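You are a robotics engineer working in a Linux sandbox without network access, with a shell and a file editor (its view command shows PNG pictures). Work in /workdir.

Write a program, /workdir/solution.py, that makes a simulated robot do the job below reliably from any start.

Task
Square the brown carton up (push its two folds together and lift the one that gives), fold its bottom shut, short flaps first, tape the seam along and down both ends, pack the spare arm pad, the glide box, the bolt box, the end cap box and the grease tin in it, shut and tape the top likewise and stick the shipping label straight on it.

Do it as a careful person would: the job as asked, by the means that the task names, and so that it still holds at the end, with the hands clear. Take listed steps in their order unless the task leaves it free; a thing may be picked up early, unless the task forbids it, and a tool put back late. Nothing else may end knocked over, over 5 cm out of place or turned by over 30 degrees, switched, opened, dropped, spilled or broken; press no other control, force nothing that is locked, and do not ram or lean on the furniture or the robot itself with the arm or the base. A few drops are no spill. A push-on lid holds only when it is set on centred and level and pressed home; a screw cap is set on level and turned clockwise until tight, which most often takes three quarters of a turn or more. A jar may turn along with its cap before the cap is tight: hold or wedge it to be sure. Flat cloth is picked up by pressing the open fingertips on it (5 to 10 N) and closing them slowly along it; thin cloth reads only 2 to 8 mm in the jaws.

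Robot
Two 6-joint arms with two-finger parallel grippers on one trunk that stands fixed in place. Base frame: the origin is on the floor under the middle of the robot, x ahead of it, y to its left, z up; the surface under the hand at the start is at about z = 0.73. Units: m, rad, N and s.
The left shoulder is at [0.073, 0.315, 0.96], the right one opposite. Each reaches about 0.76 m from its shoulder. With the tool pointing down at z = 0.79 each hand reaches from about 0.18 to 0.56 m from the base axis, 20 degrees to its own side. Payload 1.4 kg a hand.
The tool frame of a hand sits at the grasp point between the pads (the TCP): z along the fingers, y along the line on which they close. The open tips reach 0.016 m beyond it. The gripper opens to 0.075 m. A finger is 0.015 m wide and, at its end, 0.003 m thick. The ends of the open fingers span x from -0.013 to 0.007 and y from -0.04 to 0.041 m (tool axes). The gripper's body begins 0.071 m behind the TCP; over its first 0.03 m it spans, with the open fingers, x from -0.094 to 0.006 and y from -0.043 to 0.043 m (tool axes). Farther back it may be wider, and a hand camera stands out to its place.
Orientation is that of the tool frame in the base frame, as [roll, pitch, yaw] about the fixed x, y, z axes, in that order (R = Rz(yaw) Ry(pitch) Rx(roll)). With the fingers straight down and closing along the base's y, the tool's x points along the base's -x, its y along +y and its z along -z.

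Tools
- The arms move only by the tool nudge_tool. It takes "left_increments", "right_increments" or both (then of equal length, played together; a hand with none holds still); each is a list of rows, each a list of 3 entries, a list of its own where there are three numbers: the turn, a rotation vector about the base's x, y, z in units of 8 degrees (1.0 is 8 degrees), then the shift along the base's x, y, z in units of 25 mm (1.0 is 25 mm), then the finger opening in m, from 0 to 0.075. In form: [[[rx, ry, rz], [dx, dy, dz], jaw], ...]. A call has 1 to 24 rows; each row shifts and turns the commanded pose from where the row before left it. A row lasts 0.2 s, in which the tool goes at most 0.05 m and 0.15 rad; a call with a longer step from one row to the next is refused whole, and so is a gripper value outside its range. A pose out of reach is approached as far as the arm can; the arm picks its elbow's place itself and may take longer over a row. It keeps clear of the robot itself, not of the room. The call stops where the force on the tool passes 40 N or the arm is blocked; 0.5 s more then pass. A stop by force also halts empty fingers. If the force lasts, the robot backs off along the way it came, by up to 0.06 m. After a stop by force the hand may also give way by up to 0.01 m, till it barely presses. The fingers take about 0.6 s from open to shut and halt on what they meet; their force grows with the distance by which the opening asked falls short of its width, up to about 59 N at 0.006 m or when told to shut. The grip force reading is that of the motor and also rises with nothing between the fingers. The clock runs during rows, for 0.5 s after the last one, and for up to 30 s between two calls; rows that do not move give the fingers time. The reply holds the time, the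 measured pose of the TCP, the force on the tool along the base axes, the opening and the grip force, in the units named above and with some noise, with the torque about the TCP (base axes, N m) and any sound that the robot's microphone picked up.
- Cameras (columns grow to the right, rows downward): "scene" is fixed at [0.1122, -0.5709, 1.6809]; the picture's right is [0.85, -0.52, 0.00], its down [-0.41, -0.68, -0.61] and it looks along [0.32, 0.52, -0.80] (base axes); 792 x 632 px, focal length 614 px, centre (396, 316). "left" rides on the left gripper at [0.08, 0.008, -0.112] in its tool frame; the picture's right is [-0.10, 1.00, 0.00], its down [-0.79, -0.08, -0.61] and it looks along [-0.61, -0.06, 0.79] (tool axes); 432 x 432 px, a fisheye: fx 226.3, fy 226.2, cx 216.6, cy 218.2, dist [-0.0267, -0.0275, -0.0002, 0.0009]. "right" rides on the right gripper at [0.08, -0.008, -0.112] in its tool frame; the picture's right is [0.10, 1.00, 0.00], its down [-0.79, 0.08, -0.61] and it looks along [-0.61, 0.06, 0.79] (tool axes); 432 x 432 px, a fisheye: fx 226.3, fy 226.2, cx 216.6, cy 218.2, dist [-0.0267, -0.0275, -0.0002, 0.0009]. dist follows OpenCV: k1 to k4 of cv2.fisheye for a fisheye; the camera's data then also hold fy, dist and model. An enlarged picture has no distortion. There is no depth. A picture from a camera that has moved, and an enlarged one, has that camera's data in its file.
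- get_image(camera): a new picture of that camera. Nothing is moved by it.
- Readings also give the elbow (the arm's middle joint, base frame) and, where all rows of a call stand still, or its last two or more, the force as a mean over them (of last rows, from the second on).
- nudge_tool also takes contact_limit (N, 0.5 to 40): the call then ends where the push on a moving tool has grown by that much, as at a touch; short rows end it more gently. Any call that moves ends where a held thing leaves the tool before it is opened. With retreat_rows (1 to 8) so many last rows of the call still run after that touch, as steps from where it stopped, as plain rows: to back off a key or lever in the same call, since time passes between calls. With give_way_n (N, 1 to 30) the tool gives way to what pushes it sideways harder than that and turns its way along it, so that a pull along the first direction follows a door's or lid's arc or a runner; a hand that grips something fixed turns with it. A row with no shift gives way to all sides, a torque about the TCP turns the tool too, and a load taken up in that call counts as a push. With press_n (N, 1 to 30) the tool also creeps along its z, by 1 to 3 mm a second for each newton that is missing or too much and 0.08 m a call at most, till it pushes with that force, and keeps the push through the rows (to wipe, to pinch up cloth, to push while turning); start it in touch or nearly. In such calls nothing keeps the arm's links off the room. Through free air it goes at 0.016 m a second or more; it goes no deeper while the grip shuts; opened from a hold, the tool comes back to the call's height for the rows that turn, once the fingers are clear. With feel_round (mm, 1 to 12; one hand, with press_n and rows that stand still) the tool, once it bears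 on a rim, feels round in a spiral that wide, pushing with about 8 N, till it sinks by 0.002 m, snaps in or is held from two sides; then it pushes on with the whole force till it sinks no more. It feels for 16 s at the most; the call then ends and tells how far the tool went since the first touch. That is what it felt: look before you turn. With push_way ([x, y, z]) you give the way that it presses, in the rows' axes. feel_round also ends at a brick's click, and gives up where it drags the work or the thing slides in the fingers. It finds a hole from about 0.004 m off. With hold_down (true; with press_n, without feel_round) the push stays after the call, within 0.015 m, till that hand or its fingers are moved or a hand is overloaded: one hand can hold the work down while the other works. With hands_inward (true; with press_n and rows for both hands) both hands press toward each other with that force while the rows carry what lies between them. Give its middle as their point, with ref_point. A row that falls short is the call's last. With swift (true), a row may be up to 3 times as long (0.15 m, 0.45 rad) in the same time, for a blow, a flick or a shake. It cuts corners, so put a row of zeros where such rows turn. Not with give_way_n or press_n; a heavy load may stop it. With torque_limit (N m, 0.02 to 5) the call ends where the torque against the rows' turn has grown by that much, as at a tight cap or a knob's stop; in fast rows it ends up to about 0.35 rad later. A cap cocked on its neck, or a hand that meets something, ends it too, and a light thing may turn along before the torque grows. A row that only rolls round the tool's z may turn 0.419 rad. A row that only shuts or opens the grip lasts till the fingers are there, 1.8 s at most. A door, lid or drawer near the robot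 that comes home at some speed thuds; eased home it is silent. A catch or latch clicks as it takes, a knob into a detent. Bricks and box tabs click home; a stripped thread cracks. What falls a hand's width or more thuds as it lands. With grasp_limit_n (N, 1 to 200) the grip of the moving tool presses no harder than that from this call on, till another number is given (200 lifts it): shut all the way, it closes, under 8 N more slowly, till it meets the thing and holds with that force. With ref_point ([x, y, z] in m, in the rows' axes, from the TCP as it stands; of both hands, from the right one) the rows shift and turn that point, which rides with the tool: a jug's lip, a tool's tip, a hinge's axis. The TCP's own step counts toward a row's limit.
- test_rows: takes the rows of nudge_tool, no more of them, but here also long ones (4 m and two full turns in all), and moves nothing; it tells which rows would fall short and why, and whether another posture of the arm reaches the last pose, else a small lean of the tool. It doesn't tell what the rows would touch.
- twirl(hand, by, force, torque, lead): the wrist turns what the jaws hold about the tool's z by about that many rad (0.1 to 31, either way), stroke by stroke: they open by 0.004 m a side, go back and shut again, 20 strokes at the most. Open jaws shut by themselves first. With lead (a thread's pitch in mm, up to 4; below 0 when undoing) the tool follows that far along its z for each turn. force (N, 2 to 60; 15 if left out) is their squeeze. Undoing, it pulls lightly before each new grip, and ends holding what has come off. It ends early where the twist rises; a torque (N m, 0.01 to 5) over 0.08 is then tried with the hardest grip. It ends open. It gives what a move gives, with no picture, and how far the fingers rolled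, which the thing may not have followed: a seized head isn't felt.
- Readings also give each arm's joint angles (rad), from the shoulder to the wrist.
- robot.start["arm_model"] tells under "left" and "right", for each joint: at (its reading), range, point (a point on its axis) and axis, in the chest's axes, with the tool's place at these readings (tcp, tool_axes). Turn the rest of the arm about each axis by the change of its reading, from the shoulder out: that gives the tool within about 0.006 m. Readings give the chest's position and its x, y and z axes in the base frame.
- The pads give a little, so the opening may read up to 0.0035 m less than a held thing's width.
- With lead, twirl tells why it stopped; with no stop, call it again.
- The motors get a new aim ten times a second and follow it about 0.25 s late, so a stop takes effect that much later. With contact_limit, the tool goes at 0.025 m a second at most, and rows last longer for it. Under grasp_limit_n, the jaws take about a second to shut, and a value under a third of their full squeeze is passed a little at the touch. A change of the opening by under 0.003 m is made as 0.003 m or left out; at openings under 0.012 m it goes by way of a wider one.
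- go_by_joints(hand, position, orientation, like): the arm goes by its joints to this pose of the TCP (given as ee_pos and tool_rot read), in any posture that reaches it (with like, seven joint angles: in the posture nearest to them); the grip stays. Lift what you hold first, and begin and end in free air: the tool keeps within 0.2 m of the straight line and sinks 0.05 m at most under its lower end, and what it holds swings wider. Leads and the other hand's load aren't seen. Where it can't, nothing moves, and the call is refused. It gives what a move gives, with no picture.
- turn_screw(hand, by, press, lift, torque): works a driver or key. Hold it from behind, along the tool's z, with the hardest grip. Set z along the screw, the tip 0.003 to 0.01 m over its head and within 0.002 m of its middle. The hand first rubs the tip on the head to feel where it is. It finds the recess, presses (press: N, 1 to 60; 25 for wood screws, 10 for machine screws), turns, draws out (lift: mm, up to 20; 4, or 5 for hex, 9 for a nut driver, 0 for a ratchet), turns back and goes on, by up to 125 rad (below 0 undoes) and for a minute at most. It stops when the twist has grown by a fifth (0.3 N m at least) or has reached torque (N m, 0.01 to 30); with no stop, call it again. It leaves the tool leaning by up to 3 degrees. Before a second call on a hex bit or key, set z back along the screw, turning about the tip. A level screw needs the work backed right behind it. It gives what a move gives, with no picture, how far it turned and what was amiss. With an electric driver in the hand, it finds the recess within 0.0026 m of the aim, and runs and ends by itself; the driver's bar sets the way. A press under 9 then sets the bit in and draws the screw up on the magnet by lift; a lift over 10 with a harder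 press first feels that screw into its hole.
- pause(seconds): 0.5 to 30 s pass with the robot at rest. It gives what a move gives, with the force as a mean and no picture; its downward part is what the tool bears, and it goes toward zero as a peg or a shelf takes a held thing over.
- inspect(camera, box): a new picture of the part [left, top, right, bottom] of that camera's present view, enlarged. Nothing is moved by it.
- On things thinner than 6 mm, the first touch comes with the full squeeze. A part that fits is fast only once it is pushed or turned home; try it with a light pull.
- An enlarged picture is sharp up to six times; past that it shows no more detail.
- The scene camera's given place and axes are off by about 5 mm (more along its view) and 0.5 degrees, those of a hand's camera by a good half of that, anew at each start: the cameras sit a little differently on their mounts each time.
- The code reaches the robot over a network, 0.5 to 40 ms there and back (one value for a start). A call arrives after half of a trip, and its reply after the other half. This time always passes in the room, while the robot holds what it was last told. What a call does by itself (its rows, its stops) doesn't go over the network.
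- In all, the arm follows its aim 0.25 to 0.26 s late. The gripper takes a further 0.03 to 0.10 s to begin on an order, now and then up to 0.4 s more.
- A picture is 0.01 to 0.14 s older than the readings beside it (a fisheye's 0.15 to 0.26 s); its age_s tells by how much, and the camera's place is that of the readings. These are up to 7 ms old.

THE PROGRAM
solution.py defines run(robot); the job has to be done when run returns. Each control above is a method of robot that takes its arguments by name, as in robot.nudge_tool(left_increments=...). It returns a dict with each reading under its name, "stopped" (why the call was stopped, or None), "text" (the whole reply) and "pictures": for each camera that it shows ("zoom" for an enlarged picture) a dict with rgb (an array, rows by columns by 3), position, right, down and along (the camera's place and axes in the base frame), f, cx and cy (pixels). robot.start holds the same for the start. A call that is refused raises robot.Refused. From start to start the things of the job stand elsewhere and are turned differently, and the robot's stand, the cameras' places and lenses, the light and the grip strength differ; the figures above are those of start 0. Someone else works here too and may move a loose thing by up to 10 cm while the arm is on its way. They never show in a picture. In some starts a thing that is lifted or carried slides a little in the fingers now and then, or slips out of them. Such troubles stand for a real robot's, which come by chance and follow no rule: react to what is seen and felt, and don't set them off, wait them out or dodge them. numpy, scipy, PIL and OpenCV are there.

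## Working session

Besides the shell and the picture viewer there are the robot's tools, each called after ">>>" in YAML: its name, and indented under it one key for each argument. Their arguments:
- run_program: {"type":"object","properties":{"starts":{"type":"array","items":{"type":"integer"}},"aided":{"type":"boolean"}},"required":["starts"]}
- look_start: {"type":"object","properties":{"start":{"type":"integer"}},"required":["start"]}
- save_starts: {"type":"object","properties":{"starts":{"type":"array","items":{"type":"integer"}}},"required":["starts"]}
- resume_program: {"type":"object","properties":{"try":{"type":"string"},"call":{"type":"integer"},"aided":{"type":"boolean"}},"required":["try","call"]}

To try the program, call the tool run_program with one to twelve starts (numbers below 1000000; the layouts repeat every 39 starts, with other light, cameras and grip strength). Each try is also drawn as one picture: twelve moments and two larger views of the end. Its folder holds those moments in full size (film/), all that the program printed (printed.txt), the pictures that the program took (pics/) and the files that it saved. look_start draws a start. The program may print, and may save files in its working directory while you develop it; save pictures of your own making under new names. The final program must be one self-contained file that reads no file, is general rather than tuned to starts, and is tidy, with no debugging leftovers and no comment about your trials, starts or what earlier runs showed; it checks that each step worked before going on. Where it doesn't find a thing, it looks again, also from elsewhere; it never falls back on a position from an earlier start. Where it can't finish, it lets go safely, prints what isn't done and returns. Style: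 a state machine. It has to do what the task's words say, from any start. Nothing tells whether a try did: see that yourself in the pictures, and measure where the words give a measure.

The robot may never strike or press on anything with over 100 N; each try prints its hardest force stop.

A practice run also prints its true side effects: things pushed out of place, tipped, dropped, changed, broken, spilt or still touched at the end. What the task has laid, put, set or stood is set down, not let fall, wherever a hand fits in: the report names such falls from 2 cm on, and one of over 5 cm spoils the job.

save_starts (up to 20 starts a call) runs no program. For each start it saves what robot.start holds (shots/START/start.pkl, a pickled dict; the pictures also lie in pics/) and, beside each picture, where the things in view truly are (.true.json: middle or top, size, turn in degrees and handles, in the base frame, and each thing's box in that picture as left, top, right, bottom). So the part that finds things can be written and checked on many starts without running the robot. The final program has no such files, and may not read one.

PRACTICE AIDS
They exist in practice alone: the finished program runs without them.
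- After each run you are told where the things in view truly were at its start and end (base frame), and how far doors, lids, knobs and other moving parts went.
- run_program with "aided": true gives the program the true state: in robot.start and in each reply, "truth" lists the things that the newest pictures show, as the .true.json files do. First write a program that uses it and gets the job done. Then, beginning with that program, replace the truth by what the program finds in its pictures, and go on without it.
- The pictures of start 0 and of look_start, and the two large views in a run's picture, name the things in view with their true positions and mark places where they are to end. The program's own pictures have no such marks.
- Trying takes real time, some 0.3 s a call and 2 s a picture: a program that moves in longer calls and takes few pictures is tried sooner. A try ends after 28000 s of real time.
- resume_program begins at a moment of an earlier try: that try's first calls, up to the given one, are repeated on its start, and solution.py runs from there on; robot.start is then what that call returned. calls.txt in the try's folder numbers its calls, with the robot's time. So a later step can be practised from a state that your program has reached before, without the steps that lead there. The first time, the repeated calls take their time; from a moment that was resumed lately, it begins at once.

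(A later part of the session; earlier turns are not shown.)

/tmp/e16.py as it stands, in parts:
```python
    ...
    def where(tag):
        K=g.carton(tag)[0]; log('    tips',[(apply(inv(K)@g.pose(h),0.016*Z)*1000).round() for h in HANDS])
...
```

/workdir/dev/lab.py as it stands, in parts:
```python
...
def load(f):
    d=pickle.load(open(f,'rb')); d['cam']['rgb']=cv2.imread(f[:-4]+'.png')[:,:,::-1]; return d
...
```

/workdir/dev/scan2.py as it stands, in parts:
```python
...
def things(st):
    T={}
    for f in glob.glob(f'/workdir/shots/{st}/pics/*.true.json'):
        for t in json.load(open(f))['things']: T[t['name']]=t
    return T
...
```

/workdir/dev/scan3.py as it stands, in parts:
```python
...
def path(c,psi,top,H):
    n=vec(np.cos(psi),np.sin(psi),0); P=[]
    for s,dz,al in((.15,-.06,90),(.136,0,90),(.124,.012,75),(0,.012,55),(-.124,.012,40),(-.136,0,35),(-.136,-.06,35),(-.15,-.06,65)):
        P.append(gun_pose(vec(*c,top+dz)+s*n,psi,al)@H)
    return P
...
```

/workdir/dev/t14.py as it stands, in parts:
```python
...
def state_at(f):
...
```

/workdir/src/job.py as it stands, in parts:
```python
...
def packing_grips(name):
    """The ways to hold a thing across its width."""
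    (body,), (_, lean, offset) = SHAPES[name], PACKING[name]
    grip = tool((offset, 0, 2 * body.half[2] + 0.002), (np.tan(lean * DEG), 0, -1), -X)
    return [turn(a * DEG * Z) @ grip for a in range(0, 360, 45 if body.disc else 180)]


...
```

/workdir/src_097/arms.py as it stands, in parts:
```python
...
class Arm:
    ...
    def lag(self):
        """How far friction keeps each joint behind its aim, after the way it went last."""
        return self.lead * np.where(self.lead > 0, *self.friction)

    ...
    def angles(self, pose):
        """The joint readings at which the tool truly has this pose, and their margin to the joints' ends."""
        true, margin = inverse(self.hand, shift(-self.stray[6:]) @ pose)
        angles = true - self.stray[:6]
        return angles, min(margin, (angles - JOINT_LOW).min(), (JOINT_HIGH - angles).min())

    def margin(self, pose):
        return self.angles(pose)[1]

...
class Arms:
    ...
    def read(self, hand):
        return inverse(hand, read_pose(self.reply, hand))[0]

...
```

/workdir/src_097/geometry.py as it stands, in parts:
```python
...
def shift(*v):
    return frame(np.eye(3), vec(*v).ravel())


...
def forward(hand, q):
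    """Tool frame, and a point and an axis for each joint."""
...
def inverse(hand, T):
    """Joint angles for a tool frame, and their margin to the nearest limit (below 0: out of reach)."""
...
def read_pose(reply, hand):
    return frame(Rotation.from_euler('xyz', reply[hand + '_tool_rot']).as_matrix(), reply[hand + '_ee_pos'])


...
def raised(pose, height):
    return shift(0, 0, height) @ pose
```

```bash
cd /workdir; sed -n 516,780p src/job.py
```

```text
        arms.stay(5, jaws=SHUT, grasp_limit_n=20)
        say('pinch')  # dev
        carry([(a, 0.015) for a in range(4, 45, 4)] + [(48, 0.008), (50, 0)])
        for hand in HANDS:
            arms.stay(2, jaws={hand: 0.016})
            slopes[hand] = arms[hand].easiest(lambda s: [hold(hand, a, 0.01, s) for a in (50, 80, 90)],
                                              sorted(range(-40, 28, 4), key=lambda s: abs(s + 24)))
            arms.move({hand: hold(hand, 50, 0)})
            arms.stay(4, jaws={hand: 0})
        carry([(a, min(0.014, (a - 46) / 1000)) for a in range(54, 91, 4)] + [(90, 0.003)])
        arms.stay(2, jaws=dict(left=0.03, right=0.03))
        arms.move({h: arms[h].above(arms[h].goal, 0.04) for h in HANDS})
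        self.expect(place=end, stance=ON_FLAPS, opening=np.pi / 2)
        self.look_at_carton(*HANDS)
        return 'fold_short'

    def bend(self, short, at, centre, strokes):
        """Pushes the short or the long flaps through strokes, with fingertips at(hand, angle, reach), and feels them go."""
        arms, bent = self.arms, self.bent[short].copy()
        for a, b in zip(strokes, strokes[1:]):
            angles, reaches, forces = np.linspace(a, b, int(max(np.abs(b - a)[:, 0].max(), 12) / 4.5) + 1)[1:].T
            # A flap that was bent before pushes back only past the angle that it has kept.
            angles = np.maximum(angles, bent[:, None] * (KEPT_BEND + (1 - KEPT_BEND) * forces / strokes[..., 2].max()))
            arms.play({h: [at(h, *row) for row in zip(angles[i], reaches[i])] for i, h in enumerate(HANDS)}, rest=0,
                      pushes={h: -forces[i, :, None] * (np.outer(SIDE[h] * np.cos(angles[i] * DEG), centre[:3, short])
                                                        + np.outer(np.sin(angles[i] * DEG), Z)) for i, h in enumerate(HANDS)})
            angle, reach = np.transpose([flap_under(h, centre, short, arms.tip(h)) for h in HANDS])
            peek('stroke %d %d tips %.0f %.0f reach %.0f %.0f' % (*b[:, 0], *angle, *reach * 1000)) if b[:, 2].min() > 2 else 0  # dev
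            if (reach < 0.6 * b[:, 1]).any() or (angle < b[:, 0] - 25).any():
                raise Trouble("a flap doesn't give")
            if (angle > angles[:, -1] + 15).any():
                raise Trouble('a fingertip has lost its flap')
            self.bent[short] = np.maximum(self.bent[short], np.minimum(angle, b[:, 0]) - 5)
        return angle

    def look_at_flaps(self, unsure):
        """Finds the carton's flaps as they stay bent, from near and with the arms drawn back. Returns the long ones' angles."""
        (back, front), (left, right) = np.minimum(KEPT_BEND * self.bent, 90)
        self.expect(flaps=vec(front, left, back, right) * DEG)
        views = self.carton_views(*HANDS)
        self.park(*HANDS)
        views += self.carton_views(*HANDS)
        self.eyes.find_carton(views, opening=0.03, flaps=unsure)
        angles = vec(*(self.eyes.find_long_flap(i, views) for i in (2, 0))) / DEG
        self.bent[0] = angles / KEPT_BEND
        return angles

    def fold_short(self):
        """Folds the short flaps in, and keeps them bent well past flat till they hardly spring back."""
        self.slide(self.station(), 1.5)
        arms, centre = self.arms, self.eyes.carton.centre()

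        def at(hand, angle, reach, *off):
            return arms[hand].eased(lambda lean: on_short_flap(hand, centre, angle, reach, lean, *off))

        centre = self.go_to_carton({h: at(h, 0, 0.1, 0.028) for h in HANDS}, SHUT, opening=0.05).centre()
        arms.move({h: at(h, 0, 0.068, 0.02) for h in HANDS}, 0.015)
        reached, aims = self.bend(1, at, centre, SHORT_STROKES), vec(140, 140)
        for _ in range(2):
            aims += np.clip(151 - reached, 0, 10)
            arms.play({h: [at(h, aim, 0.056)] * 3 for h, aim in zip(HANDS, aims)})
            reached = vec(*(flap_under(h, centre, 1, arms.tip(h))[0] for h in HANDS))
            peek('bend %.0f %.0f' % tuple(reached))  # dev
            if reached.min() > 147:
                break
        if reached.min() < 140:
            raise Trouble("a short flap doesn't go far enough")
        arms.wait(30)
        peek('held')  # dev
        arms.play({h: [at(h, a, 0.058) for a in range(140, 59, -10)] for h in HANDS}, pushes={h: 0 * Z for h in HANDS})
        arms.move({h: arms[h].above(arms[h].goal, 0.06) for h in HANDS})
        self.bent[1] = reached
        self.look_at_flaps(0.05)
        return 'fold_long'

    def fold_long(self):
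        """Folds the long flaps by turns, and creases them."""
        self.slide(self.station(), 2.5)
        arms, centre = self.arms, self.eyes.carton.centre()

        def at(hand, angle, reach, *off):
            return arms[hand].eased(lambda lean: on_long_flap(hand, centre, angle, reach, lean, *off))

        back, front = np.minimum(KEPT_BEND * self.bent[0] + 3, 0)
        goals = dict(left=at('left', back, 0.075, 0.025), right=at('right', front, 0.052, 0.025))
        centre = self.go_to_carton(goals, SHUT, flaps=0.05).centre()
        arms.move(dict(left=at('left', 0, 0.075, 0.02), right=at('right', 0, 0.052, 0.02)))
        if self.bend(0, at, centre, LONG_STROKES).min() < 84:
            raise Trouble("a long flap doesn't go flat")
        arms.wait(15)
        arms.move({h: [shift(SIDE[h] * out * centre[:3, 0] + up * Z) @ arms[h].goal for out, up in ((0.015, 0.04), (0.03, 0.08))]
                   for h in HANDS}, pushes={h: 0 * Z for h in HANDS})
        if self.look_at_flaps(0.1).min() < 35:
            raise Trouble('a long flap got away from under the fingertips')
        self.done.add(f'fold the {self.end()} shut')
        return 'tape'

    def tape(self):
        """Holds the long flaps shut and runs the gun up one end, along the seam and down the other end."""
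        arms, eyes, gun = self.arms, self.eyes, self.arms['right']
        self.slide(self.station(), 2.5)
        self.park('left')
        self.take('right', 'gun', [TAPING_GRIP])
        centre, steer, wall, top = eyes.carton.centre(), np.zeros(3), END + ROLLER_RADIUS, LID + ROLLER_RADIUS
        # The play of the wrist lets the roller stray sideways as the gun swings over. A further pass runs a little aside.
        aside = (-0.0035, -0.0075, 0.0005)[self.tries['tape'] % 3]

        def aim(y, z, pitch):
            return rolling(centre @ shift(steer + (aside - 0.025 * y) * X), y, z, pitch) @ inv(gun.held.pose)

        def look():
            views = eyes.overlook(centre[:3, 3], 0.35) + eyes.look(*HANDS)
            if not eyes.find_held('right', views):
                raise Trouble("can't make out how the gun sits in the jaws")
            if inv(gun.held.pose)[2, 3] > TAPING_GRIP[2, 3] + 0.012:
                raise Trouble('the gun has slid in the jaws')
            gun.point = apply(gun.held.pose, ROLLER)
            return eyes.find_carton(views, flaps=0.05).centre()

        def roll(stations, push=(0, 0), hold=None):
            """Steers the roller through stations (y, z, pitch) with a push (y, z). Returns what was heard, a letter
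            for each sound: the tape rips (r) off its roll every 20 mm as it sticks, and snaps (s) where it is cut."""
            force, extra, sounds = np.linalg.norm(push), 0.0, []
            way = vec(0, *push) / max(force, 1)
            along = np.eye(3) - np.outer(way, way)
            for y, z, pitch in stations:
                pushes = dict(right=(force + extra) * centre[:3, :3] @ way, **(dict(left=centre[:3, 1:3] @ hold) if hold else {}))
                arms.move({**{h: arms[h].goal for h in pushes}, 'right': aim(y, z, pitch)}, 0.012, pushes=pushes, rest=1)
                sounds.append(''.join(word[0] for word in re.findall('rip|snap', arms.heard())))
                off = apply(inv(centre), arms.tip('right')) - (aside - 0.025 * y, y, z)
                note('  roll', to=(round(y * 1000), round(z * 1000)), off=(off * 1000).round().astype(int), steer=(steer * 1000).round().astype(int), F=centre[:3, :3].T @ arms.force('right'), extra=float(extra), heard=arms.heard())  # dev
                true_roller(centre)  # dev
                if np.abs(along @ off).max() > 0.025:
                    raise Trouble('the roller left the seam')
                steer[:] = np.clip(along @ (steer - 0.5 * off), -0.025, 0.025)
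                silent = len(sounds) >= 3 and not any(sounds[-3:])
                extra = np.clip(extra + 0.5 * (force - arms.force('right') @ centre[:3, :3] @ way) + 1.5 * silent, -1, 0.5 * force)
            return ''.join(sounds)

        self.travel(dict(left=raised(on_both_flaps(centre, 52)[0], 0.035), right=aim(-wall - 0.035, 0.02, 88)), dict(left=0.072))
        centre = look()
        arms.move(dict(left=raised(on_both_flaps(centre, 52)[0], 0.025)))
        arms.settle('left')
        angles = np.arange(48, 93, 4)
        poses, jaws = zip(*(on_both_flaps(centre, a) for a in angles))
        arms.play(dict(left=poses), dict(left=jaws), dict(left=-np.outer(np.interp(angles, (52, 90), (0, 13)), Z)))
        self.expect(flaps=np.full(4, np.pi / 2))
        centre = look()
        arms.move(dict(right=aim(-wall - 0.01, 0.003, 88)))
        arms.settle('right')
        near = roll([(-wall, 0.003, 88)], (3, 0), (-1.5, -13))
        near += roll([(-wall, z, 88) for z in (0.003, 0.012, 0.021, 0.03, 0.037, 0.042)], (6, 0), (-3, -13))
        near += roll([(-wall - 0.002, 0.043, 88)], hold=(0, -13))
        seam = roll([(-wall - 0.002, top, 87), (-END - 0.003, top + 0.005, 85), (-0.112, top + 0.003, 83)])
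        seam += roll([(-0.112, top, 82)], (0, -4))
        seam += roll([(y, top, 82) for y in np.linspace(-0.112, -0.002, 12)], (0, -8))
        arms.move(dict(left=shift(0.02 * centre[:3, 1] + 0.03 * Z) @ arms['left'].goal), pushes=dict(left=0 * Z))
        arms.move(dict(left=brace(centre, 0.03)), jaws=dict(left=0))
        centre = look()
        arms.move(dict(left=brace(centre, 0.003)), 0.01)
        arms.stay(2, pushes=dict(left=-12 * Z))
        seam += roll([(y, top, np.interp(y, (0, 0.12), (78, 44))) for y in np.linspace(0.008, 0.108, 11)], (0, -8))
        seam += roll([(0.108, top + 0.002, 46)])
        # Hanging past the end, the gun leans out in the play of the wrist.
        wall -= 0.006
        far = roll([(END + 0.006, top + 0.003, 42), (wall + 0.011, LID + 0.002, 40), (wall + 0.009, 0.041, 39), (wall + 0.001, 0.04, 38)])
        far += roll([(wall, 0.04, 38)], (-3, 0), (1.5, -15))
        far += roll(np.linspace((wall, 0.04, 38), (wall, 0.0, 41), 6), (-6, 0), (3, -17))
        for pitch in range(45, 75, 4):
            if not far.endswith('s'):
                far += roll([(wall, 0.0, pitch)], (-5, 0))
        note('taped', near=near, seam=seam, far=far)  # dev
        arms.move(dict(left=arms['left'].goal, right=aim(wall + 0.026, 0.015, 52)), 0.012, pushes=dict(left=-12 * Z, right=0 * Z))
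        arms.move(dict(left=brace(centre, 0.04)), pushes=dict(left=0 * Z))
        self.park('left')
        arms.move(dict(right=aim(wall + 0.016, 0.11, 55)))
        self.stuck |= {pattern for pattern, sounds in (('r{3}$', near), ('^r{11,}$', seam), ('^r{3}', far)) if re.search(pattern, sounds)}
        if len(self.stuck) == 3:
            self.done.add(f'tape the {self.end()}')
        elif self.tries['tape'] < RETRIES:
            raise Trouble("the tape didn't stick all the way")
        return 'lay_gun'

    def lay_gun(self):
        """Lays the gun on its board, ready to be taken either way round."""
        self.move_gun(self.gun_rest())
        self.look_at_carton('left', flaps=0.1)
        if self.tries['tape']:
            return 'tape'
        return 'turn_over' if self.end() == 'bottom' else 'turn_carton'

    def turn_over(self):
        """Lifts the carton by two points below its middle, so that it swings bottom down, and sets it down."""
        arms, eyes = self.arms, self.eyes
        grip, high = CREASES[0] + FLAP - PIVOT, 0.178
        goal = self.station()
        self.slide(goal, 2.5)
        tips = self.clasp(grip, goal, high)
        place = eyes.carton.place
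        arms.stay(3, pushes=self.inward(10))
        arms.move({h: [tips(h, place, grip + 0.024), tips(h, goal, grip + 0.044, 0, 10)] for h in HANDS}, 0.012)
        arms.move({h: tips(h, goal, high, 0, 15) for h in HANDS}, 0.008)
        for twist in (10, 10, 15, 0):
            arms.wait(8)
            if eyes.lean(LID + PIVOT, self.carton_views(*HANDS)) < 33 * DEG or not twist:
                break
            # Fingertips that twist against each other don't hold the carton back by their friction.
            for by in (twist, 0, 0):
                arms.move({h: tips(h, goal, high, 0, 15 - SIDE[h] * by) for h in HANDS}, pushes=self.inward(10))
        if np.linalg.norm(arms.tip('left') - arms.tip('right')) < WIDTH - 0.015:
            raise Trouble('the carton slipped out of the hands')
        say('up')  # dev
        peek('up')  # dev
        arms.move({h: tips(h, goal, 0.12, 0, 15) for h in HANDS}, 0.012)
        arms.move({h: tips(h, goal, LID + PIVOT - 0.003, 0, 15) for h in HANDS}, 0.008)
        say('down')  # dev
        self.unclasp()
        self.expect(place=goal)
        if not self.is_upright():
            raise Trouble("the carton didn't turn over")
        return 'fetch_board'

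    def is_upright(self):
        """Finds the carton with its bottom taped, and tells whether it stands on that."""
        eyes, views = self.eyes, self.carton_views(*HANDS)
        upright = eyes.carton._replace(stance=ON_BOTTOM, flaps=np.zeros(4))
        inverted = upright._replace(stance=ON_FLAPS, flaps=np.full(4, np.pi / 2))
        place = eyes.find_carton(views, [upright, inverted]).place
        if eyes.tape_on_top(views):
            eyes.carton = inverted._replace(place=place)
            return False
        eyes.find_carton(views, [upright._replace(place=place)], 0.05, 0.05)
        self.bent, self.stuck = np.zeros((2, 2)), set()
        return True

    def fetch_board(self):
        """Brings the carton and the order board to where the left hand reaches straight down to both."""
        left, things = self.arms['left'], self.eyes.things
        self.park('left')
        board = self.look_at_board(things['order board'])
        self.home.setdefault('order board', board)
        grips = [[things[name] @ grip for grip in packing_grips(name)] for name in self.unpacked()]
        rim = np.pad(edge_points(box(shift(0, 0, 0.02), (WIDTH + 2 * CARD, 2 * END, 0.03), BROWN), 0.02)[0], ((0, 0), (0, 1)))

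        def ease(pull, others=()):
            return min(0.13, *(max(left.ease(shift(-pull * X) @ grip, others) for grip in ways) for ways in grips))

        def room(place):
            around = placed(shift(-pull * X) @ board, SHAPES['order board']) + self.eyes.parts('carton')
            return min(4 * clearance(moved(place, rim), around) + 0.05, ease(pull, self.eyes.carton._replace(place=place).parts()))

        pull = max(np.arange(0, 0.25, 0.01), key=ease)
        pull += 0.025 * (pull > 0)
        self.slide(max((level(0.375, y, (49 + 100 * y) * DEG) for y in np.linspace(0.04, -0.05, 10)), key=room))
        self.park('right')
        self.move_board(shift(-pull * X) @ board)
        return 'pack'

    def pack(self):
        """Takes the next thing from the order board and sets it in the carton."""
        arms, eyes, arm, name = self.arms, self.eyes, self.arms['left'], self.unpacked()[0]
        if not arm.held:
            self.take('left', name, packing_grips(name))

        def spot():
```

```bash
cd /workdir; sed -n 780,1020p src/job.py
```

```text
        def spot():
            place = eyes.carton.place @ shift(PACKING[name][0] + 2 * CARD * Z)
            return level(*place[:2, 3], heading(place @ tool(0 * Z, -Z, Y) @ arm.held.pose), place[2, 3])

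        def over(pose, *heights):
            return [arm.above(pose, TABLE + z - pose[2, 3]) for z in heights]

        self.travel(dict(left=over(spot() @ inv(arm.held.pose), 0.24)[0]))
        views = self.carton_views(*HANDS)
        eyes.find_held('left', views[1:2])
        eyes.find_carton(views, flaps=0.05)
        arms.move(dict(left=over(spot() @ inv(arm.held.pose), 0.24, 0.21)))
        arms.settle('left')
        arms.move(dict(left=over(spot() @ inv(arm.held.pose), 0.18, 0.15, 0.125)), 0.018)
        self.put('left', spot(), 0.01)
        arms.move(dict(left=over(arm.goal, 0.125, 0.15, 0.18)), 0.02)
        inside = eyes.look('left')
        arms.move(dict(left=over(arm.goal, 0.23)))
        pose, met = eyes.adjust(SHAPES[name], eyes.things[name], (0.01, 0.01, 0.003, 0, 0, 0.12), inside, name, NEAR_SPREADS)
        note('packed', met=met, thing=(name, pose))  # dev
        if met < HARDLY_MET:
            pose = inv(eyes.carton.place) @ eyes.things[name]
            eyes.things[name] = self.look_at_carton(*HANDS, flaps=0.1).place @ pose
            if not eyes.in_carton(eyes.find(name, inside + eyes.look('left'))):
                raise Trouble(f"the {name} isn't in the carton")
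        return self.count_load('pack')

    def count_load(self, more):
        """Takes what was seen inside the carton as packed, and names the state for more of that, or the one after."""
        eyes = self.eyes
        for name in self.unpacked():
            if eyes.in_carton(eyes.things[name]):
                eyes.load[name] = inv(eyes.carton.place) @ eyes.things.pop(name)
                self.done.add(f'pack the {name}')
        return more if self.unpacked() else 'return_board'

    def return_board(self):
        """Pushes the order board back, and slides the carton to the station."""
        self.look_at_board(self.eyes.things['order board'])
        self.move_board(self.home['order board'])
        self.done.add('put the order board back')
        self.slide(self.station())
        return 'fold_short'

    def turn_carton(self):
        """Turns the carton's seam toward the robot, as the label will lie in the hand."""
        y = np.clip(self.corridor(0.48)[1, 3], -0.06, 0.04)
        self.slide(level(0.48, y, (98 + 100 * y) * DEG))
        self.park('left')
        return 'return_gun'

    def return_gun(self):
        """Turns the gun back to how it lay."""
        self.move_gun(self.home['gun'], [CARRYING_GRIP])
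        self.done.add('put the tape gun back')
        return 'draw_label'

    def draw_label(self):
        """Pinches the label's free end and draws it off its feeder."""
        arms, eyes, label = self.arms, self.eyes, self.eyes.things['label']
        slope = max((20, 28, 36, 44), key=lambda slope: min(0.1, *(
            arms['right'].ease(on_label(label, back, -0.01, slope), eyes.parts('label')) for back in (0, 0.045))))

        def at(back, up):
            return on_label(label, back, up, slope)

        self.travel(dict(right=at(0.045, 0.015)), dict(right=0.03))
        label = self.look_at('label', 'right')
        for back in (0.03, 0.0):
            arms.move(dict(right=at(back, -0.02 * np.sin(slope * DEG))), 0.01)
            arms.settle('right')
        arms.stay(5, jaws=dict(right=0), grasp_limit_n=20)
        say('pinch slope %d' % slope, 'right')  # dev
        arms.move(dict(right=[at(0.02, 0.012), at(0.04, 0.035)]), 0.008)
        arms.move(dict(right=at(0.04, 0.1)))
        views = eyes.overlook(label[:3, 3], 0.2) + eyes.look('right')
        if eyes.adjust(SHAPES['label'], label, (0.005, 0.005, 0, 0, 0, 0.05), views, 'label')[1] > WELL_MET:
            raise Trouble('the jaws missed the label')
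        arms['right'].held = held = Held('label', inv(on_label(np.eye(4), 0, 0, 0)), cover(SHAPES['label'][0]), 0, 0)
        self.home['label'] = at(0, 0) @ held.pose
        return 'lay_label'

    def lay_label(self):
        """Lays the label on the carton beside the seam, and lets go of it once the other hand holds it down."""
        arms, eyes = self.arms, self.eyes

        def spot():
            return eyes.carton.centre() @ shift(-0.044, 0, LID) @ turn(-np.pi / 2 * Z)

        def at(back, up):
            return on_label(spot() @ trim, back, up, 28)

        def tip(aside, up):
            return arms['left'].eased(lambda lean: slanted('left', spot(), (0.03, aside, up), lean, 40, Y))

        trim = np.eye(4)
        self.go_to_carton(dict(left=tip(0.06, 0.07), right=at(0, 0.085)), SHUT)
        for last in (False, True):
            arms.move(dict(right=at(-0.018, 0.06)), 0.015)
            arms.settle('right')
            peek('over', 0.15)  # dev
            arms.move(dict(right=[at(-0.006, 0.03), at(0, 0.001)]), 0.008)
            say('down', 'right')  # dev
            views = eyes.overlook(spot()[:3, 3], 0.15) + eyes.look('left')
            label, met = eyes.adjust(LABEL_AHEAD, spot(), (0.012, 0.012, 0.002, 0, 0, 0.12), views, 'label', NEAR_SPREADS)
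            note('laid', met=met, thing=('label', label), views=views, off=(inv(spot()) @ label)[:3, 3] * 1000, turn=heading(inv(spot()) @ label) / DEG)  # dev
            if last or met < BARELY_MET or pieces_between(label, spot(), 0.016, 5 * DEG) == 1:
                break
            trim = inv(level(*label[:2, 3], heading(label), spot()[2, 3])) @ spot()
            arms.move(dict(right=[at(-0.006, 0.03), at(-0.018, 0.06)]), 0.008)
            self.look_at_carton(*HANDS)
        arms.move(dict(left=[tip(0, 0.03), tip(0, 0.012), tip(0, -0.002)]), 0.015)
        arms.stay(3, pushes=dict(left=-6 * Z))
        peek('tacked', 0.15)  # dev
        eyes.things['label'], arms['right'].held = spot(), None
        arms.stay(3, jaws=dict(right=0.008))
        arms.move(dict(right=[at(0.03, 0.003), at(0.04, 0.05)]), 0.008)
        peek('let go', 0.15)  # dev
        arms.move(dict(left=[tip(0, 0.015), tip(0.03, 0.07)]), pushes=dict(left=0 * Z))
        self.park('left')
        return 'press_label'

    def press_label(self):
        """Presses the label down from end to end, and checks that it sits straight."""
        arms, eyes = self.arms, self.eyes

        def tips(along, height):
            return arms['right'].eased(lambda lean: slanted('right', eyes.things['label'], (along, 0, height), lean, 0))

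        self.travel(dict(right=tips(0, 0.06)), dict(right=0.045))
        with suppress(Trouble):
            self.look_at('label', 'right')
        for along in (0, 0.042, -0.042):
            arms.move(dict(right=[tips(along, 0.015), tips(along, -0.002)]), 0.015)
            arms.stay(3, pushes=dict(right=-8 * Z))
            arms.move(dict(right=tips(along, 0.015)), pushes=dict(right=0 * Z))
        self.park(*HANDS)
        if abs((inv(self.look_at_carton(*HANDS).place) @ eyes.things['label'])[0, 0]) > np.sin(10 * DEG):
            print("The label doesn't sit straight.")
        self.done.add('stick the label on')
        return None

    def let_go(self):
        """Takes the pushes off, lets go of all but a thing that is still held, and draws the hands back."""
        arms, eyes = self.arms, self.eyes
        with suppress(Trouble):
            arms.ease_off(*HANDS)
        arms.wait(1)
        for hand, arm in arms.arm.items():
            if arm.held and abs(arms.opening(hand) - arm.held.width) > 0.008:
                pose = arms.pose(hand) @ arm.held.pose
                eyes.things[arm.held.name] = level(*pose[:2, 3], heading(pose), TABLE + BOARD)
                eyes.missing.add(arm.held.name)
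                arm.held = None
            arm.point = TIP * Z
        with suppress(Trouble):
            arms.stay(3, jaws={h: arms[h].jaw if arms[h].held else min(arms.opening(h) + 0.012, 0.075) for h in HANDS})
        for hand, arm in arms.arm.items():
            if pieces_between(arm.goal, park(hand), 0.03, 0.3) > 1:
                back = arm.eased(lambda way: arm.above(arm.goal @ shift(0, 0, -way), 0.015), (0.03, 0.02, 0.01, 0), 0.06)
                with suppress(Trouble):
                    arms.move({hand: [back, arm.above(back, 0.07)]}, 0.02)

    def search(self, name):
        """Looks for a thing from several places, and farther round."""
        eyes = self.eyes
        x, y, _ = eyes.things[name][:3, 3]
        hand = 'left' if y > 0 else 'right'
        views = eyes.overlook(vec(x, y, TABLE), 0.35) + eyes.look(hand)
        for aside in () if self.arms[hand].held else (0.08, -0.08):
            point = (np.clip(x, 0.33, 0.45), SIDE[hand] * np.clip(abs(y) + aside, 0.1, 0.5), 0.99)
            self.travel({hand: self.arms[hand].eased(lambda lean: slanted(hand, np.eye(4), point, 14 + lean, 0))}, {hand: 0.075})
            views += eyes.overlook(vec(x, y, TABLE), 0.35) + eyes.look(hand)
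        eyes.find(name, views, sure=False, reach=0.22)

    def recover(self):
        """After trouble: gets the hands clear, finds how things stand now, and goes on from there."""
        eyes, state = self.eyes, self.failed
        self.let_go()
        self.park(*HANDS)
        if state == 'survey':
            return state
        for name in sorted(eyes.missing):
            self.search(name)
        if state in ('centre', 'squeeze', 'square_up', 'stand_up'):
            return self.take_stock()
        if state == 'turn_over':
            return 'fetch_board' if self.is_upright() else state
        if state in ('fold_short', 'fold_long'):
            self.look_at_flaps(0.15)
        self.look_at_carton(*HANDS, flaps=0.15)
        if state == 'pack' and not self.arms['left'].held:
            return self.count_load('fetch_board')
        return 'lay_gun' if state in ('tape', 'return_gun') else state

    def take_stock(self):
        """Finds how far the carton has been opened, and names the step that comes next."""
        carton = self.eyes.carton
        guesses = [carton._replace(stance=LYING, opening=a * DEG) for a in (2, 20, 45, 70, 90)]
        if self.failed == 'stand_up':
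            guesses.append(Carton(self.station(), ON_FLAPS, np.pi / 2, np.zeros(4)))
        carton = self.look_at_carton(*HANDS, guesses=guesses, opening=0.15)
        if carton.stance == ON_FLAPS or carton.opening >= 60 * DEG:
            self.done.add('square the carton up')
            return 'stand_up' if carton.stance == LYING else 'fold_short'
        if carton.opening >= 10 * DEG:
            return 'square_up'
        self.expect(opening=FLAT)
        return 'centre'

    def give_up(self):
        """Sets down what the hands hold where it came from, and takes them away."""
        self.let_go()
        for hand, arm in self.arms.arm.items():
            if arm.held:
                name = arm.held.name
                place = self.gun_rest() if name == 'gun' else self.home[name]
                self.travel({hand: arm.above(place @ inv(arm.held.pose), 0.05)})
                self.put(hand, place, 0.02)
                self.arms.move({hand: arm.above(arm.goal, 0.08)})
        self.park(*HANDS)


def run(robot):
    job, state = Job(robot), 'survey'
    job, state = spy(job, state)  # dev
    while state:
        try:
            following = getattr(job, state)()
            job.tries[state] = 0
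        except Trouble as trouble:
            print(f'{state}: {trouble}')
            peek('TROUBLE %s %s' % (state, trouble))  # dev
            job.tries[state] += 1
            job.failed = job.failed if state == 'recover' else state
            following = None if state == 'give_up' else 'give_up' if job.tries[state] > RETRIES else 'recover'
        state = following
        state = mark(state)  # dev
    undone = [step for step in STEPS if step not in job.done]
    print('Not done: ' + ', '.join(undone) + '.' if undone else 'The job is done.')
```

```bash
cd /workdir; cat src/body.py; grep -n -E "^ *(376|377|378|379|380|381|402|403|404) " runs/101_start24/calls.txt | cut -c1-400; ls runs/101_start24 | head -20
```

```text
# ---------------------------------------------------------------- the robot's own shape

# Cuts through a finger: height along the tool's z, its far edge along x, its thickness.
FINGER = np.array([[0.016, -0.008, 0.003], [0.0, -0.014, 0.008], [-0.02, -0.034, 0.014], [-0.04, -0.056, 0.022],
                   [-0.055, -0.09, 0.028], [-0.07, -0.094, 0.028]])
FINGER_EDGE, OPEN_TIPS = 0.006, np.array([[0.005, -0.0403, TIP], [0.005, 0.0403, TIP]])
UPPER_BALLS, WRIST_BALLS, ARM_BALLS = 6, 13, 18


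def chain(a, b, radius, count):
    """Balls (x, y, z, radius) in a row."""
    return np.column_stack([np.linspace(a, b, count), np.full(count, radius)])


def cover(part):
    """Balls that cover a longish part."""
    reach = (part.half[0] - 0.6 * part.half[1]) * X
    return moved(part.pose, chain(-reach, reach, 1.1 * part.half[1], 2 + int(part.half[0] / part.half[1])))


def moved(pose, balls):
    return np.column_stack([apply(pose, balls[:, :3]), balls[:, 3]])


PALM = np.vstack([chain((-0.044, 0, -0.166), (-0.044, 0, -0.11), 0.035, 3),
                  chain((0, 0, -0.1), (0.07, 0, -0.118), 0.012, 4), [[0.092, 0, -0.124, 0.022]]]
                 + [chain((-0.078, y, -0.08), (-0.01, y, -0.08), 0.02, 4) for y in (-0.026, 0.026)])
FINGER_BALLS = np.vstack([chain((-0.002, 0, 0.008), (-0.01, 0, -0.05), 0.01, 5),
                          chain((-0.014, 0, -0.014), (-0.06, 0, -0.055), 0.012, 4)])


def ball_gap(some, others):
    return (np.linalg.norm(some[:, None, :3] - others[:, :3], axis=2) - some[:, 3:] - others[:, 3]).min()


def arm_balls(hand, q, jaw):
    """Balls that cover an arm from its shoulder to its fingertips."""
    T, p, axes = forward(hand, q)
    fingers = [FINGER_BALLS + [0, side * (jaw / 2 + 0.002), 0, 0] for side in (-1, 1)]
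    bend = p[3] - np.cos(FOREARM_BEND) * rot(FOREARM_BEND * axes[2]) @ (p[3] - p[2])
    return np.vstack([chain(p[1], p[2], 0.05, 6), chain(bend, p[3], 0.045, 7), chain(p[3], p[4], 0.04, 3),
                      chain(p[4] + 0.04 * axes[4], p[4] + 0.068 * axes[4], 0.033, 2), moved(T, np.vstack([PALM] + fingers))])


def hand_hulls(jaw, margin):
    """Convex pieces of a hand in the tool's frame, grown by a margin."""
    def cut(z, xs, ys):
        return [(x, y, z) for x in xs for y in ys]

    hulls = [cut(-0.056, (-0.09, 0.008), (-0.052, 0, 0.052)) + cut(-0.1, (-0.09, 0.008), (-0.052, 0, 0.052)),
             cut(-0.09, (-0.07, -0.015), (-0.033, 0.033)) + cut(-0.17, (-0.07, -0.015), (-0.033, 0.033))]
    for side in (-1, 1):
        cuts = [cut(z + margin, (far - margin, FINGER_EDGE + margin),
                    side * (jaw / 2 + vec(-margin, thick + margin))) for z, far, thick in FINGER]
        hulls += [a + b for a, b in zip(cuts, cuts[1:])]
    return [np.array(hull) for hull in hulls]
376:376 530.4 s nudge_tool
377:377 533.9 s nudge_tool
378:378 533.9 s inspect
379:379 534.0 s get_image
380:380 535.2 s nudge_tool
381:381 535.2 s inspect
402:402 559.5 s inspect
403:403 559.6 s get_image
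404:404 561.4 s nudge_tool
calls.txt
film
film.png
log.txt
marks.pkl
n0024_survey.pkl
n0026_find.pkl
n0029_find.pkl
n0034_find.pkl
n0041_held.pkl
n0049_find.pkl
n0052_carton.pkl
n0056_carton.pkl
n0068_carton.pkl
n0072_carton.pkl
n0110_carton.pkl
n0114_carton.pkl
n0129_carton.pkl
n0148_carton.pkl
n0152_carton.pkl
```

```bash
cd /workdir; cat src/geometry.py | sed -n 60,121p; grep -n "range(116\|range(131" src/job.py
```

```text
def tool(p, z, x):
    """Tool frame at p with the fingers along z and the camera side toward x."""
    z = unit(z)
    x = unit(x - np.dot(x, z) * z)
    return frame(np.column_stack([x, np.cross(z, x), z]), p)


def blend(A, B, s):
    return frame(rot(s * rotvec(B[:3, :3] @ A[:3, :3].T)) @ A[:3, :3], A[:3, 3] + s * (B[:3, 3] - A[:3, 3]))


def forward(hand, q):
    """Tool frame, and a point and an axis for each joint."""
    e, n = vec(np.cos(q[0]), np.sin(q[0]), 0), vec(-np.sin(q[0]), np.cos(q[0]), 0)
    way = lambda a: np.sin(a) * e + np.cos(a) * Z
    shoulder = SHOULDER[hand] + SHOULDER_OUT * e
    elbow = shoulder + UPPER_ARM * way(q[1])
    wrist = elbow + FOREARM * way(q[1] + q[2] - FOREARM_BEND)
    d, m = way(q[1] + q[2] + q[3]), way(q[1] + q[2] + q[3] + np.pi / 2)
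    knuckle = wrist + WRIST_LINK * d
    z = np.cos(q[4]) * d + np.sin(q[4]) * n
    y = np.cos(q[4]) * n - np.sin(q[4]) * d
    x, y = np.cos(q[5]) * m + np.sin(q[5]) * y, np.cos(q[5]) * y - np.sin(q[5]) * m
    T = frame(np.column_stack([x, y, z]), knuckle + HAND_LENGTH * z + FINGER_OFFSET * x)
    return T, np.array([SHOULDER[hand], shoulder, elbow, wrist, knuckle, knuckle]), np.array([Z, n, n, n, -m, z])


def inverse(hand, T):
    """Joint angles for a tool frame, and their margin to the nearest limit (below 0: out of reach)."""
    x, z = T[:3, 0], T[:3, 2]
    k = T[:3, 3] - HAND_LENGTH * z - FINGER_OFFSET * x - SHOULDER[hand]
    pan = np.arctan2(k[1], k[0])
    e, n = vec(np.cos(pan), np.sin(pan), 0), vec(-np.sin(pan), np.cos(pan), 0)
    side = np.arcsin(np.clip(z @ n, -1, 1))
    pitch = (np.arctan2(z @ e, z[2]) + 1.0) % (2 * np.pi) - 1.0
    d, m = np.sin(pitch) * e + np.cos(pitch) * Z, np.cos(pitch) * e - np.sin(pitch) * Z
    roll = np.arctan2(x @ (np.cos(side) * n - np.sin(side) * d), x @ m)
    r, h = k @ e - SHOULDER_OUT - WRIST_LINK * np.sin(pitch), k[2] - WRIST_LINK * np.cos(pitch)
    c = (r * r + h * h - UPPER_ARM ** 2 - FOREARM ** 2) / (2 * UPPER_ARM * FOREARM)
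    bend = np.arccos(np.clip(c, -1, 1))
    lift = np.arctan2(r, h) - np.arctan2(FOREARM * np.sin(bend), UPPER_ARM + FOREARM * np.cos(bend))
    q = vec(pan, lift, bend + FOREARM_BEND, pitch - lift - bend - FOREARM_BEND, side, roll)
    return q, min((q - JOINT_LOW).min(), (JOINT_HIGH - q).min(), 2.5 * (0.985 - c))


def read_pose(reply, hand):
    return frame(Rotation.from_euler('xyz', reply[hand + '_tool_rot']).as_matrix(), reply[hand + '_ee_pos'])


def pieces_between(A, B, length, angle):
    """In how many pieces the way between two poses must be cut to keep each within a length and an angle."""
    longest = max(np.linalg.norm((B - A)[:3, 3]) / length, np.linalg.norm(rotvec(B[:3, :3] @ A[:3, :3].T)) / angle)
    return max(1, int(np.ceil(longest - 1e-6)))


def poke(p, z, x=-X):
    """Tool frame with the fingertips at p."""
    return tool(np.asarray(p) - TIP * unit(z), z, x)


def raised(pose, height):
    return shift(0, 0, height) @ pose
481:        arms.play(dict(right=[held(place, a) for a in range(116, 135, 3)]), pushes=dict(right=-2 * Z), rest=10)
483:        arms.play(dict(right=[raised(held(place, a), 0.006) for a in range(131, 110, -4)]), pushes=dict(right=0 * Z), rest=0)
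```

```bash
cd /workdir; sed -n 1,32p src/geometry.py; cat dev/t14.py | head -40; grep -n "joint 4\|at its end" runs/09[1-9]*/log.txt runs/10*/log.txt | cut -c1-260
```

```text
import re
from collections import Counter, namedtuple
from contextlib import suppress

import numpy as np
import cv2
from scipy.optimize import least_squares
from scipy.spatial.transform import Rotation

HANDS = ('left', 'right')
SIDE = {'left': 1, 'right': -1}
X, Y, Z = np.eye(3)
DEG = np.pi / 180
SHOULDER = {'left': np.array([0.06, 0.3, 0.96]), 'right': np.array([0.06, -0.3, 0.96])}
SHOULDER_OUT, UPPER_ARM, FOREARM, FOREARM_BEND = 0.02, 0.264, 0.2522, 0.2402
WRIST_LINK, HAND_LENGTH, FINGER_OFFSET, TIP = 0.074, 0.1662, 0.044, 0.016
JOINT_LOW = np.array([-2.5, -1.536, 0.035, -1.536, -1.536, -2.059])
JOINT_HIGH = np.array([2.5, 2.059, 3.054, 1.536, 1.536, 2.059])


def vec(*a):
    return np.array(a, float)


def unit(v):
    return np.asarray(v, float) / np.linalg.norm(v)


def rot(v):
    return cv2.Rodrigues(np.asarray(v, float))[0]


exec(open('/workdir/dev/lab.py').read())
def note(tag,met=None,**k): METS.append(np.round(met,2))
def state_at(f):
  R=os.path.dirname(f)+'/'; n=int(R.split('start')[1][:-1]); d=pickle.load(open(f,'rb')); st=d['state']
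  j=Job(Fake(n if os.path.exists("/workdir/shots/%d"%n) else n%39 if n%39<28 else 0)); E=j.eyes; E.__dict__.update(st['eyes']); E.carton=Carton(*st['carton'])
  for h in HANDS: j.arms[h].__dict__.update(st['arms'][h]); j.arms[h].held=st['held'][h] and Held(*st['held'][h])
  js=[(g,json.load(open(g))) for g in sorted(glob.glob(R+'pics/*.json')) if 'true' not in g]; V=[]
  cs=[int(l.split()[0]) for l in open(R+'calls.txt') if l.split()[0].isdigit() and l.split()[3] in('get_image','inspect')]; ns=sorted(int(os.path.basename(g).split('_')[0]) for g,_ in js); PICNO=dict(zip(cs[::-1],ns[::-1]))
  for cam,call,meta,reply in d['views']:
    g=min(js,key=lambda g:1e-7*abs(int(os.path.basename(g[0]).split('_')[0])-PICNO.get(call,0))+np.abs(np.subtract(g[1]['position'],meta['position'])).sum()+abs(g[1]['f']-meta['f'])+abs(g[1]['cx']-meta['cx'])+abs(g[1]['age_s']-meta['age_s']))[0]
    rgb=cv2.imread(g[:-5]+'.png')[:,:,::-1]; j.arms.reply=dict(reply); V.append(E.view_of(cam,dict(meta,rgb=rgb))); V[-1].rgb=rgb
  return j,V,st
if __name__=='__main__':
 for f in sorted(glob.glob('/workdir/runs/0[67][1689]*/n*_carton.pkl'))[int(sys.argv[1])::2]:
  st=pickle.load(open(f,'rb'))['state']; c=Carton(*st['carton'])
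  if c.stance!=ON_FLAPS or c.flaps[1]<1 or len(pickle.load(open(f,'rb'))['views'])<3 or st['held']['right']: continue
  j,V,st=state_at(f); METS=[]; t=time.time(); long=c.flaps[0]>0.15 or c.flaps[2]>0.15
  if long: j.eyes.carton=c._replace(flaps=vec(50,90,50,90)*DEG)
  a=j.eyes.find_flaps(V,[0,2] if long else [1,3],(10,30,50) if long else (10,50,90))
  print(f[14:-11],'LS'[1-long],(j.eyes.carton.flaps/DEG).round(),'true',[round(st['box'][2].get((w,-1),-99)) for w in WALLS],*METS,'%.1fs'%(time.time()-t),flush=True)
runs/098_start80/log.txt:197:381    ! nudge_tool {'left hand out of reach, approached as far as the arm can': 'row 2 (row 2: joint 4 at its end (1 is at the shoulder); short by 0.005 m and 0.017 rad)'}
runs/098_start80/log.txt:212:392    ! nudge_tool {'left hand out of reach, approached as far as the arm can': 'row 8 (row 8: joint 4 at its end (1 is at the shoulder); short by 0.012 m and 0.017 rad)'}
runs/101_start24/log.txt:192:380    ! nudge_tool {'left hand out of reach, approached as far as the arm can': 'row 3 (row 3: joint 4 at its end (1 is at the shoulder); short by 0.008 m and 0.017 rad)'}
```

```bash
cd /workdir; cat > /tmp/a1.py <<'E'
__name__='x'
exec(open('/workdir/dev/t14.py').read())
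for f in ('runs/101_start24/n0379_find.pkl',):
    j,V,st=state_at('/workdir/'+f)
    arm=j.arms['left']; name='spare arm pad'
    d=pickle.load(open('/workdir/'+f,'rb'))
    print('stray',arm.stray.round(3),'friction',arm.friction.round(3))
    print('joints',d['views'][-1][3]['left_joint angles'])
    pose=j.eyes.things[name]
    for off in (0,0.014):
      for g in packing_grips(name):
        for h in (0,0.03,0.08):
            P=raised(shift(0,off,0)@pose@g,h); a,m=arm.angles(P); print(off,h,a.round(2),round(m,3))
E
python3 /tmp/a1.py 2>&1 | tail -20; sed -n 190,216p runs/098_start80/log.txt | cut -c1-200
```

```text
stray [ 0.006  0.001  0.002 -0.036 -0.051 -0.017 -0.007  0.004  0.   ] friction [[0.006 0.018 0.026 0.021 0.032 0.021]
 [0.013 0.036 0.017 0.01  0.02  0.006]]
joints [-0.154, 1.257, 0.0, 0.337, 1.52, 1.367, -1.531]
0 0 [ 0.15  1.27  0.65  1.25 -0.19  1.53] 0.171
0 0.03 [ 0.15  1.25  0.57  1.35 -0.19  1.53] 0.095
0 0.08 [ 0.15  1.31  0.24  1.61 -0.19  1.53] -0.106
0 0 [ 0.18  1.27  0.63  1.27  0.3  -1.58] 0.156
0 0.03 [ 0.18  1.26  0.55  1.38  0.3  -1.58] 0.08
0 0.08 [ 0.18  1.31  0.24  1.63  0.3  -1.58] -0.121
0.014 0 [ 0.18  1.29  0.59  1.28 -0.19  1.56] 0.117
0.014 0.03 [ 0.18  1.29  0.49  1.39 -0.19  1.56] 0.041
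0.014 0.08 [ 0.18  1.31  0.24  1.61 -0.19  1.56] -0.16
0.014 0 [ 0.21  1.3   0.59  1.29  0.3  -1.55] 0.112
0.014 0.03 [ 0.21  1.29  0.48  1.4   0.3  -1.55] 0.036
0.014 0.08 [ 0.21  1.31  0.24  1.62  0.3  -1.55] -0.165
374 carton met [0.52] at 0.377 0.009 50 open 90 flaps 3/-1/-3/-1 err [2.2 2.3 0.7] 0.3 tilt -0 open 87.8 bot 90/90/90/91 top 1/0/0/0
378 find met [0.45 0.45] order board at 0.661 0.289 0.731 4 err -6.1 -0.6 0.6 mm -0.2 deg
378 find met [0.45] spare arm pad at 0.765 0.295 0.743 94 err 3.4 -0.8 0.2 mm 0.0 deg
378 find met [0.36 0.37] glide box at 0.546 0.321 0.742 94 err -3.5 0.1 0.1 mm -0.2 deg
378 find met [0.71] bolt box at 0.644 0.332 0.742 -87 err -0.5 -0.6 0.1 mm -0.7 deg
378 find met [0.35 0.35] end cap box at 0.548 0.223 0.742 1 err -6.2 -5.6 0.2 mm -1.3 deg
378 find met [0.74] grease tin at 0.662 0.232 0.742 4 err 1.0 -6.5 0.4 mm 89.8 deg
381    ! nudge_tool {'left hand out of reach, approached as far as the arm can': 'row 2 (row 2: joint 4 at its end (1 is at the shoulder); short by 0.005 m and 0.017 rad)'}
381   haul lag [-9. 2.] pull [0. 0.]
382   haul lag [28. -3.] pull [-0.2 0. ]
383   haul lag [19. -2.] pull [ 0.4 -0. ]
384   haul lag [11. -1.] pull [ 0.8 -0.1]
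385   haul lag [-1. -1.] pull [ 1. -0.1]
386   haul lag [-1. 1.] pull [ 1. -0.1]
387   haul lag [-5. 1.] pull [ 1. -0.1]
391 find met [0.38 0.37] order board at 0.481 0.291 0.731 2 err -1.9 2.4 1.5 mm -0.6 deg
391 find met [0.39 0.39] spare arm pad at 0.576 0.302 0.741 93 err -1.7 7.9 -1.2 mm -0.2 deg
391 find met [0.40 0.40] glide box at 0.366 0.327 0.743 93 err 0.1 3.6 1.1 mm -0.3 deg
391 find met [0.64] bolt box at 0.461 0.336 0.741 -87 err 0.4 3.5 -0.6 mm 0.1 deg
391 find met [0.91] end cap box at 0.357 0.231 0.742 3 err -1.3 0.6 0.5 mm 0.2 deg
391 find met [0.73] grease tin at 0.476 0.241 0.741 2 err 1.5 2.0 -0.7 mm 89.4 deg
391 == pack t=553
392    ! nudge_tool {'left hand out of reach, approached as far as the arm can': 'row 8 (row 8: joint 4 at its end (1 is at the shoulder); short by 0.012 m and 0.017 rad)'}
393    TROUBLE pack a hand fell short of its place T[0.374 0.007 0.782] a[0.00 -0.00 1.00] b-131 tilt -0 open 87.8 bot 90/90/90/91 top 1/0/0/0 F [0 0 0] [ 1 0 -3]
393 == recover t=557
403 carton met [0.71] at 0.372 0.007 50 open 90 flaps 3/1/0/2 err [-2.2 -0.3 1. ] 0.9 tilt -0 open 87.8 bot 90/90/90/91 top 1/0/0/0
403 == fetch_board t=570
```

```bash
cd /workdir; cat > /tmp/a1.py <<'E'
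__name__='x'
exec(open('/workdir/dev/t14.py').read())
for f in ('runs/101_start24/n0379_find.pkl','runs/101_start24/n0398_find.pkl','runs/101_start24/n0403_find.pkl'):
    j,V,st=state_at('/workdir/'+f)
    arm=j.arms['left']; name='spare arm pad'
    d=pickle.load(open('/workdir/'+f,'rb'))
    r=d['views'][-1][3]
    print('joints',r['left_joint angles'], r['left_ee_pos'])
    print('goal',arm.angles(arm.goal)[0].round(3),arm.margin(arm.goal),arm.goal[:3,3].round(4),arm.goal[:3,2].round(3))
    print('told',inverse('left',arm.told)[0].round(3),arm.told[:3,3].round(4),'read',j.arms.read('left').round(3),'lag',arm.lag().round(3))
E
python3 /tmp/a1.py 2>&1 | tail -20
```

```text
joints [-0.154, 1.257, 0.0, 0.337, 1.52, 1.367, -1.531] [0.5748, 0.3889, 0.8505]
goal [ 0.151  1.115  0.629  1.364 -0.193  1.53 ] 0.15082508454353966 [0.569 0.388 0.847] [ 0.101 -0.228 -0.968]
told [ 0.157  1.134  0.612  1.385 -0.161  1.551] [0.564 0.397 0.843] read [ 0.153  1.26   0.33   1.524 -0.205  1.531] lag [ 0.006  0.018 -0.017  0.021  0.032  0.021]
joints [-0.141, 1.134, 0.0, 0.581, 1.389, 1.379, -1.517] [0.5701, 0.384, 0.8496]
goal [ 0.148  1.117  0.625  1.365 -0.193  1.522] 0.14694494199934405 [0.57  0.387 0.847] [ 0.102 -0.228 -0.968]
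told [ 0.141  1.137  0.609  1.382 -0.213  1.537] [0.567 0.38  0.842] read [ 0.141  1.133  0.585  1.387 -0.192  1.518] lag [-0.007  0.021 -0.017  0.018 -0.02   0.015]
joints [-0.133, 1.248, 0.0, 0.607, 1.297, 1.375, -1.51] [0.5715, 0.3796, 0.7874]
goal [ 0.14   1.236  0.586  1.318 -0.193  1.513] 0.11166449821135349 [0.575 0.383 0.798] [ 0.069 -0.234 -0.97 ]
told [ 0.133  1.198  0.636  1.268 -0.213  1.5  ] [0.579 0.377 0.805] read [ 0.133  1.248  0.607  1.296 -0.195  1.51 ] lag [-0.007 -0.038  0.05  -0.05  -0.02  -0.013]
```

```bash
cd /workdir; cat > /tmp/a2.py <<'E'
__name__='x'
exec(open('/workdir/dev/lab.py').read())
for R in ('101_start24','101_start25','098_start80'):
  print(R)
  for f in sorted(glob.glob('/workdir/runs/%s/n*.pkl'%R)):
    n=int(os.path.basename(f)[1:5])
    if n>460: break
    d=pickle.load(open(f,'rb')); a=d['state']['arms']['left']; r=d['views'][-1][3]
    q=inverse('left',read_pose(r,'left'))[0]; lag=a['lead']*np.where(a['lead']>0,*a['friction'])
    exp=forward('left',inverse('left',a['told'])[0]-lag)[0]
    if 'carton' in f and np.abs(a['push']).max()==0: print(' ',n,((read_pose(r,'left')-exp)[:3,3]*1000).round().astype(int),end='')
  print()
E
python3 /tmp/a2.py 2>&1 | tail -20
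```

```text
101_start24
  52 [0 2 6]  56 [-3 -4 -4]  68 [ 1 -1 -4]  72 [-4  3 -9]  110 [-2  1 -7]  114 [0 0 1]  148 [ 0  0 -1]  152 [ 6  1 -2]  174 [0 7 9]  178 [6 4 3]  201 [7 0 1]  205 [ 7  1 -2]  232 [10  2 -3]  250 [ 8  1 -4]  289 [ 7  0 -3]  332 [ 6  7 -1]  336 [ 7 -4 -3]  355 [11  4  8]  362 [ 7  2 -2]  375 [11  3  6]  391 [ 1 -1  1]  413 [ 1  1 -1]  434 [-2 -1 -1]
101_start25
  50 [2 3 3]  54 [-2 -2 -1]  64 [ 4  0 -2]  68 [-5  3 -3]  108 [ 2  0 -5]  112 [-4  0 -9]  141 [2 0 0]  145 [-1  0 -5]  167 [-3  1  4]  171 [-2  2  1]  194 [-1  0 -1]  198 [-1  0  0]  225 [ 1  1 -2]  242 [-2  0 -3]  280 [ 1  3 -4]  324 [ 1  4 -2]  328 [-2  1 -2]  347 [4 4 0]  354 [-1 -2  0]  367 [-3  3 -6]  400 [-1  0 -2]  427 [-2  0 -4]  455 [-1  0 -5]
098_start80
  50 [0 2 4]  54 [-3  0 -1]  66 [-1 -1 -5]  70 [-5  2 -8]  108 [ 1  0 -1]  112 [-3  2  0]  146 [ 1  1 -2]  150 [ 9  1 -3]  172 [ 1  1 13]  176 [6 1 3]  198 [ 5 -3  2]  202 [ 5 -1 -1]  228 [ 8 -2  2]  246 [ 9 -1  0]  285 [4 0 0]  330 [ 5 -1  1]  334 [ 5 -5  0]  353 [  7   3 -11]  360 [ 7 -4  3]  374 [13  0  7]  403 [-1  0 -3]  424 [ 0 -1 -2]  449 [-3  0 -4]
```

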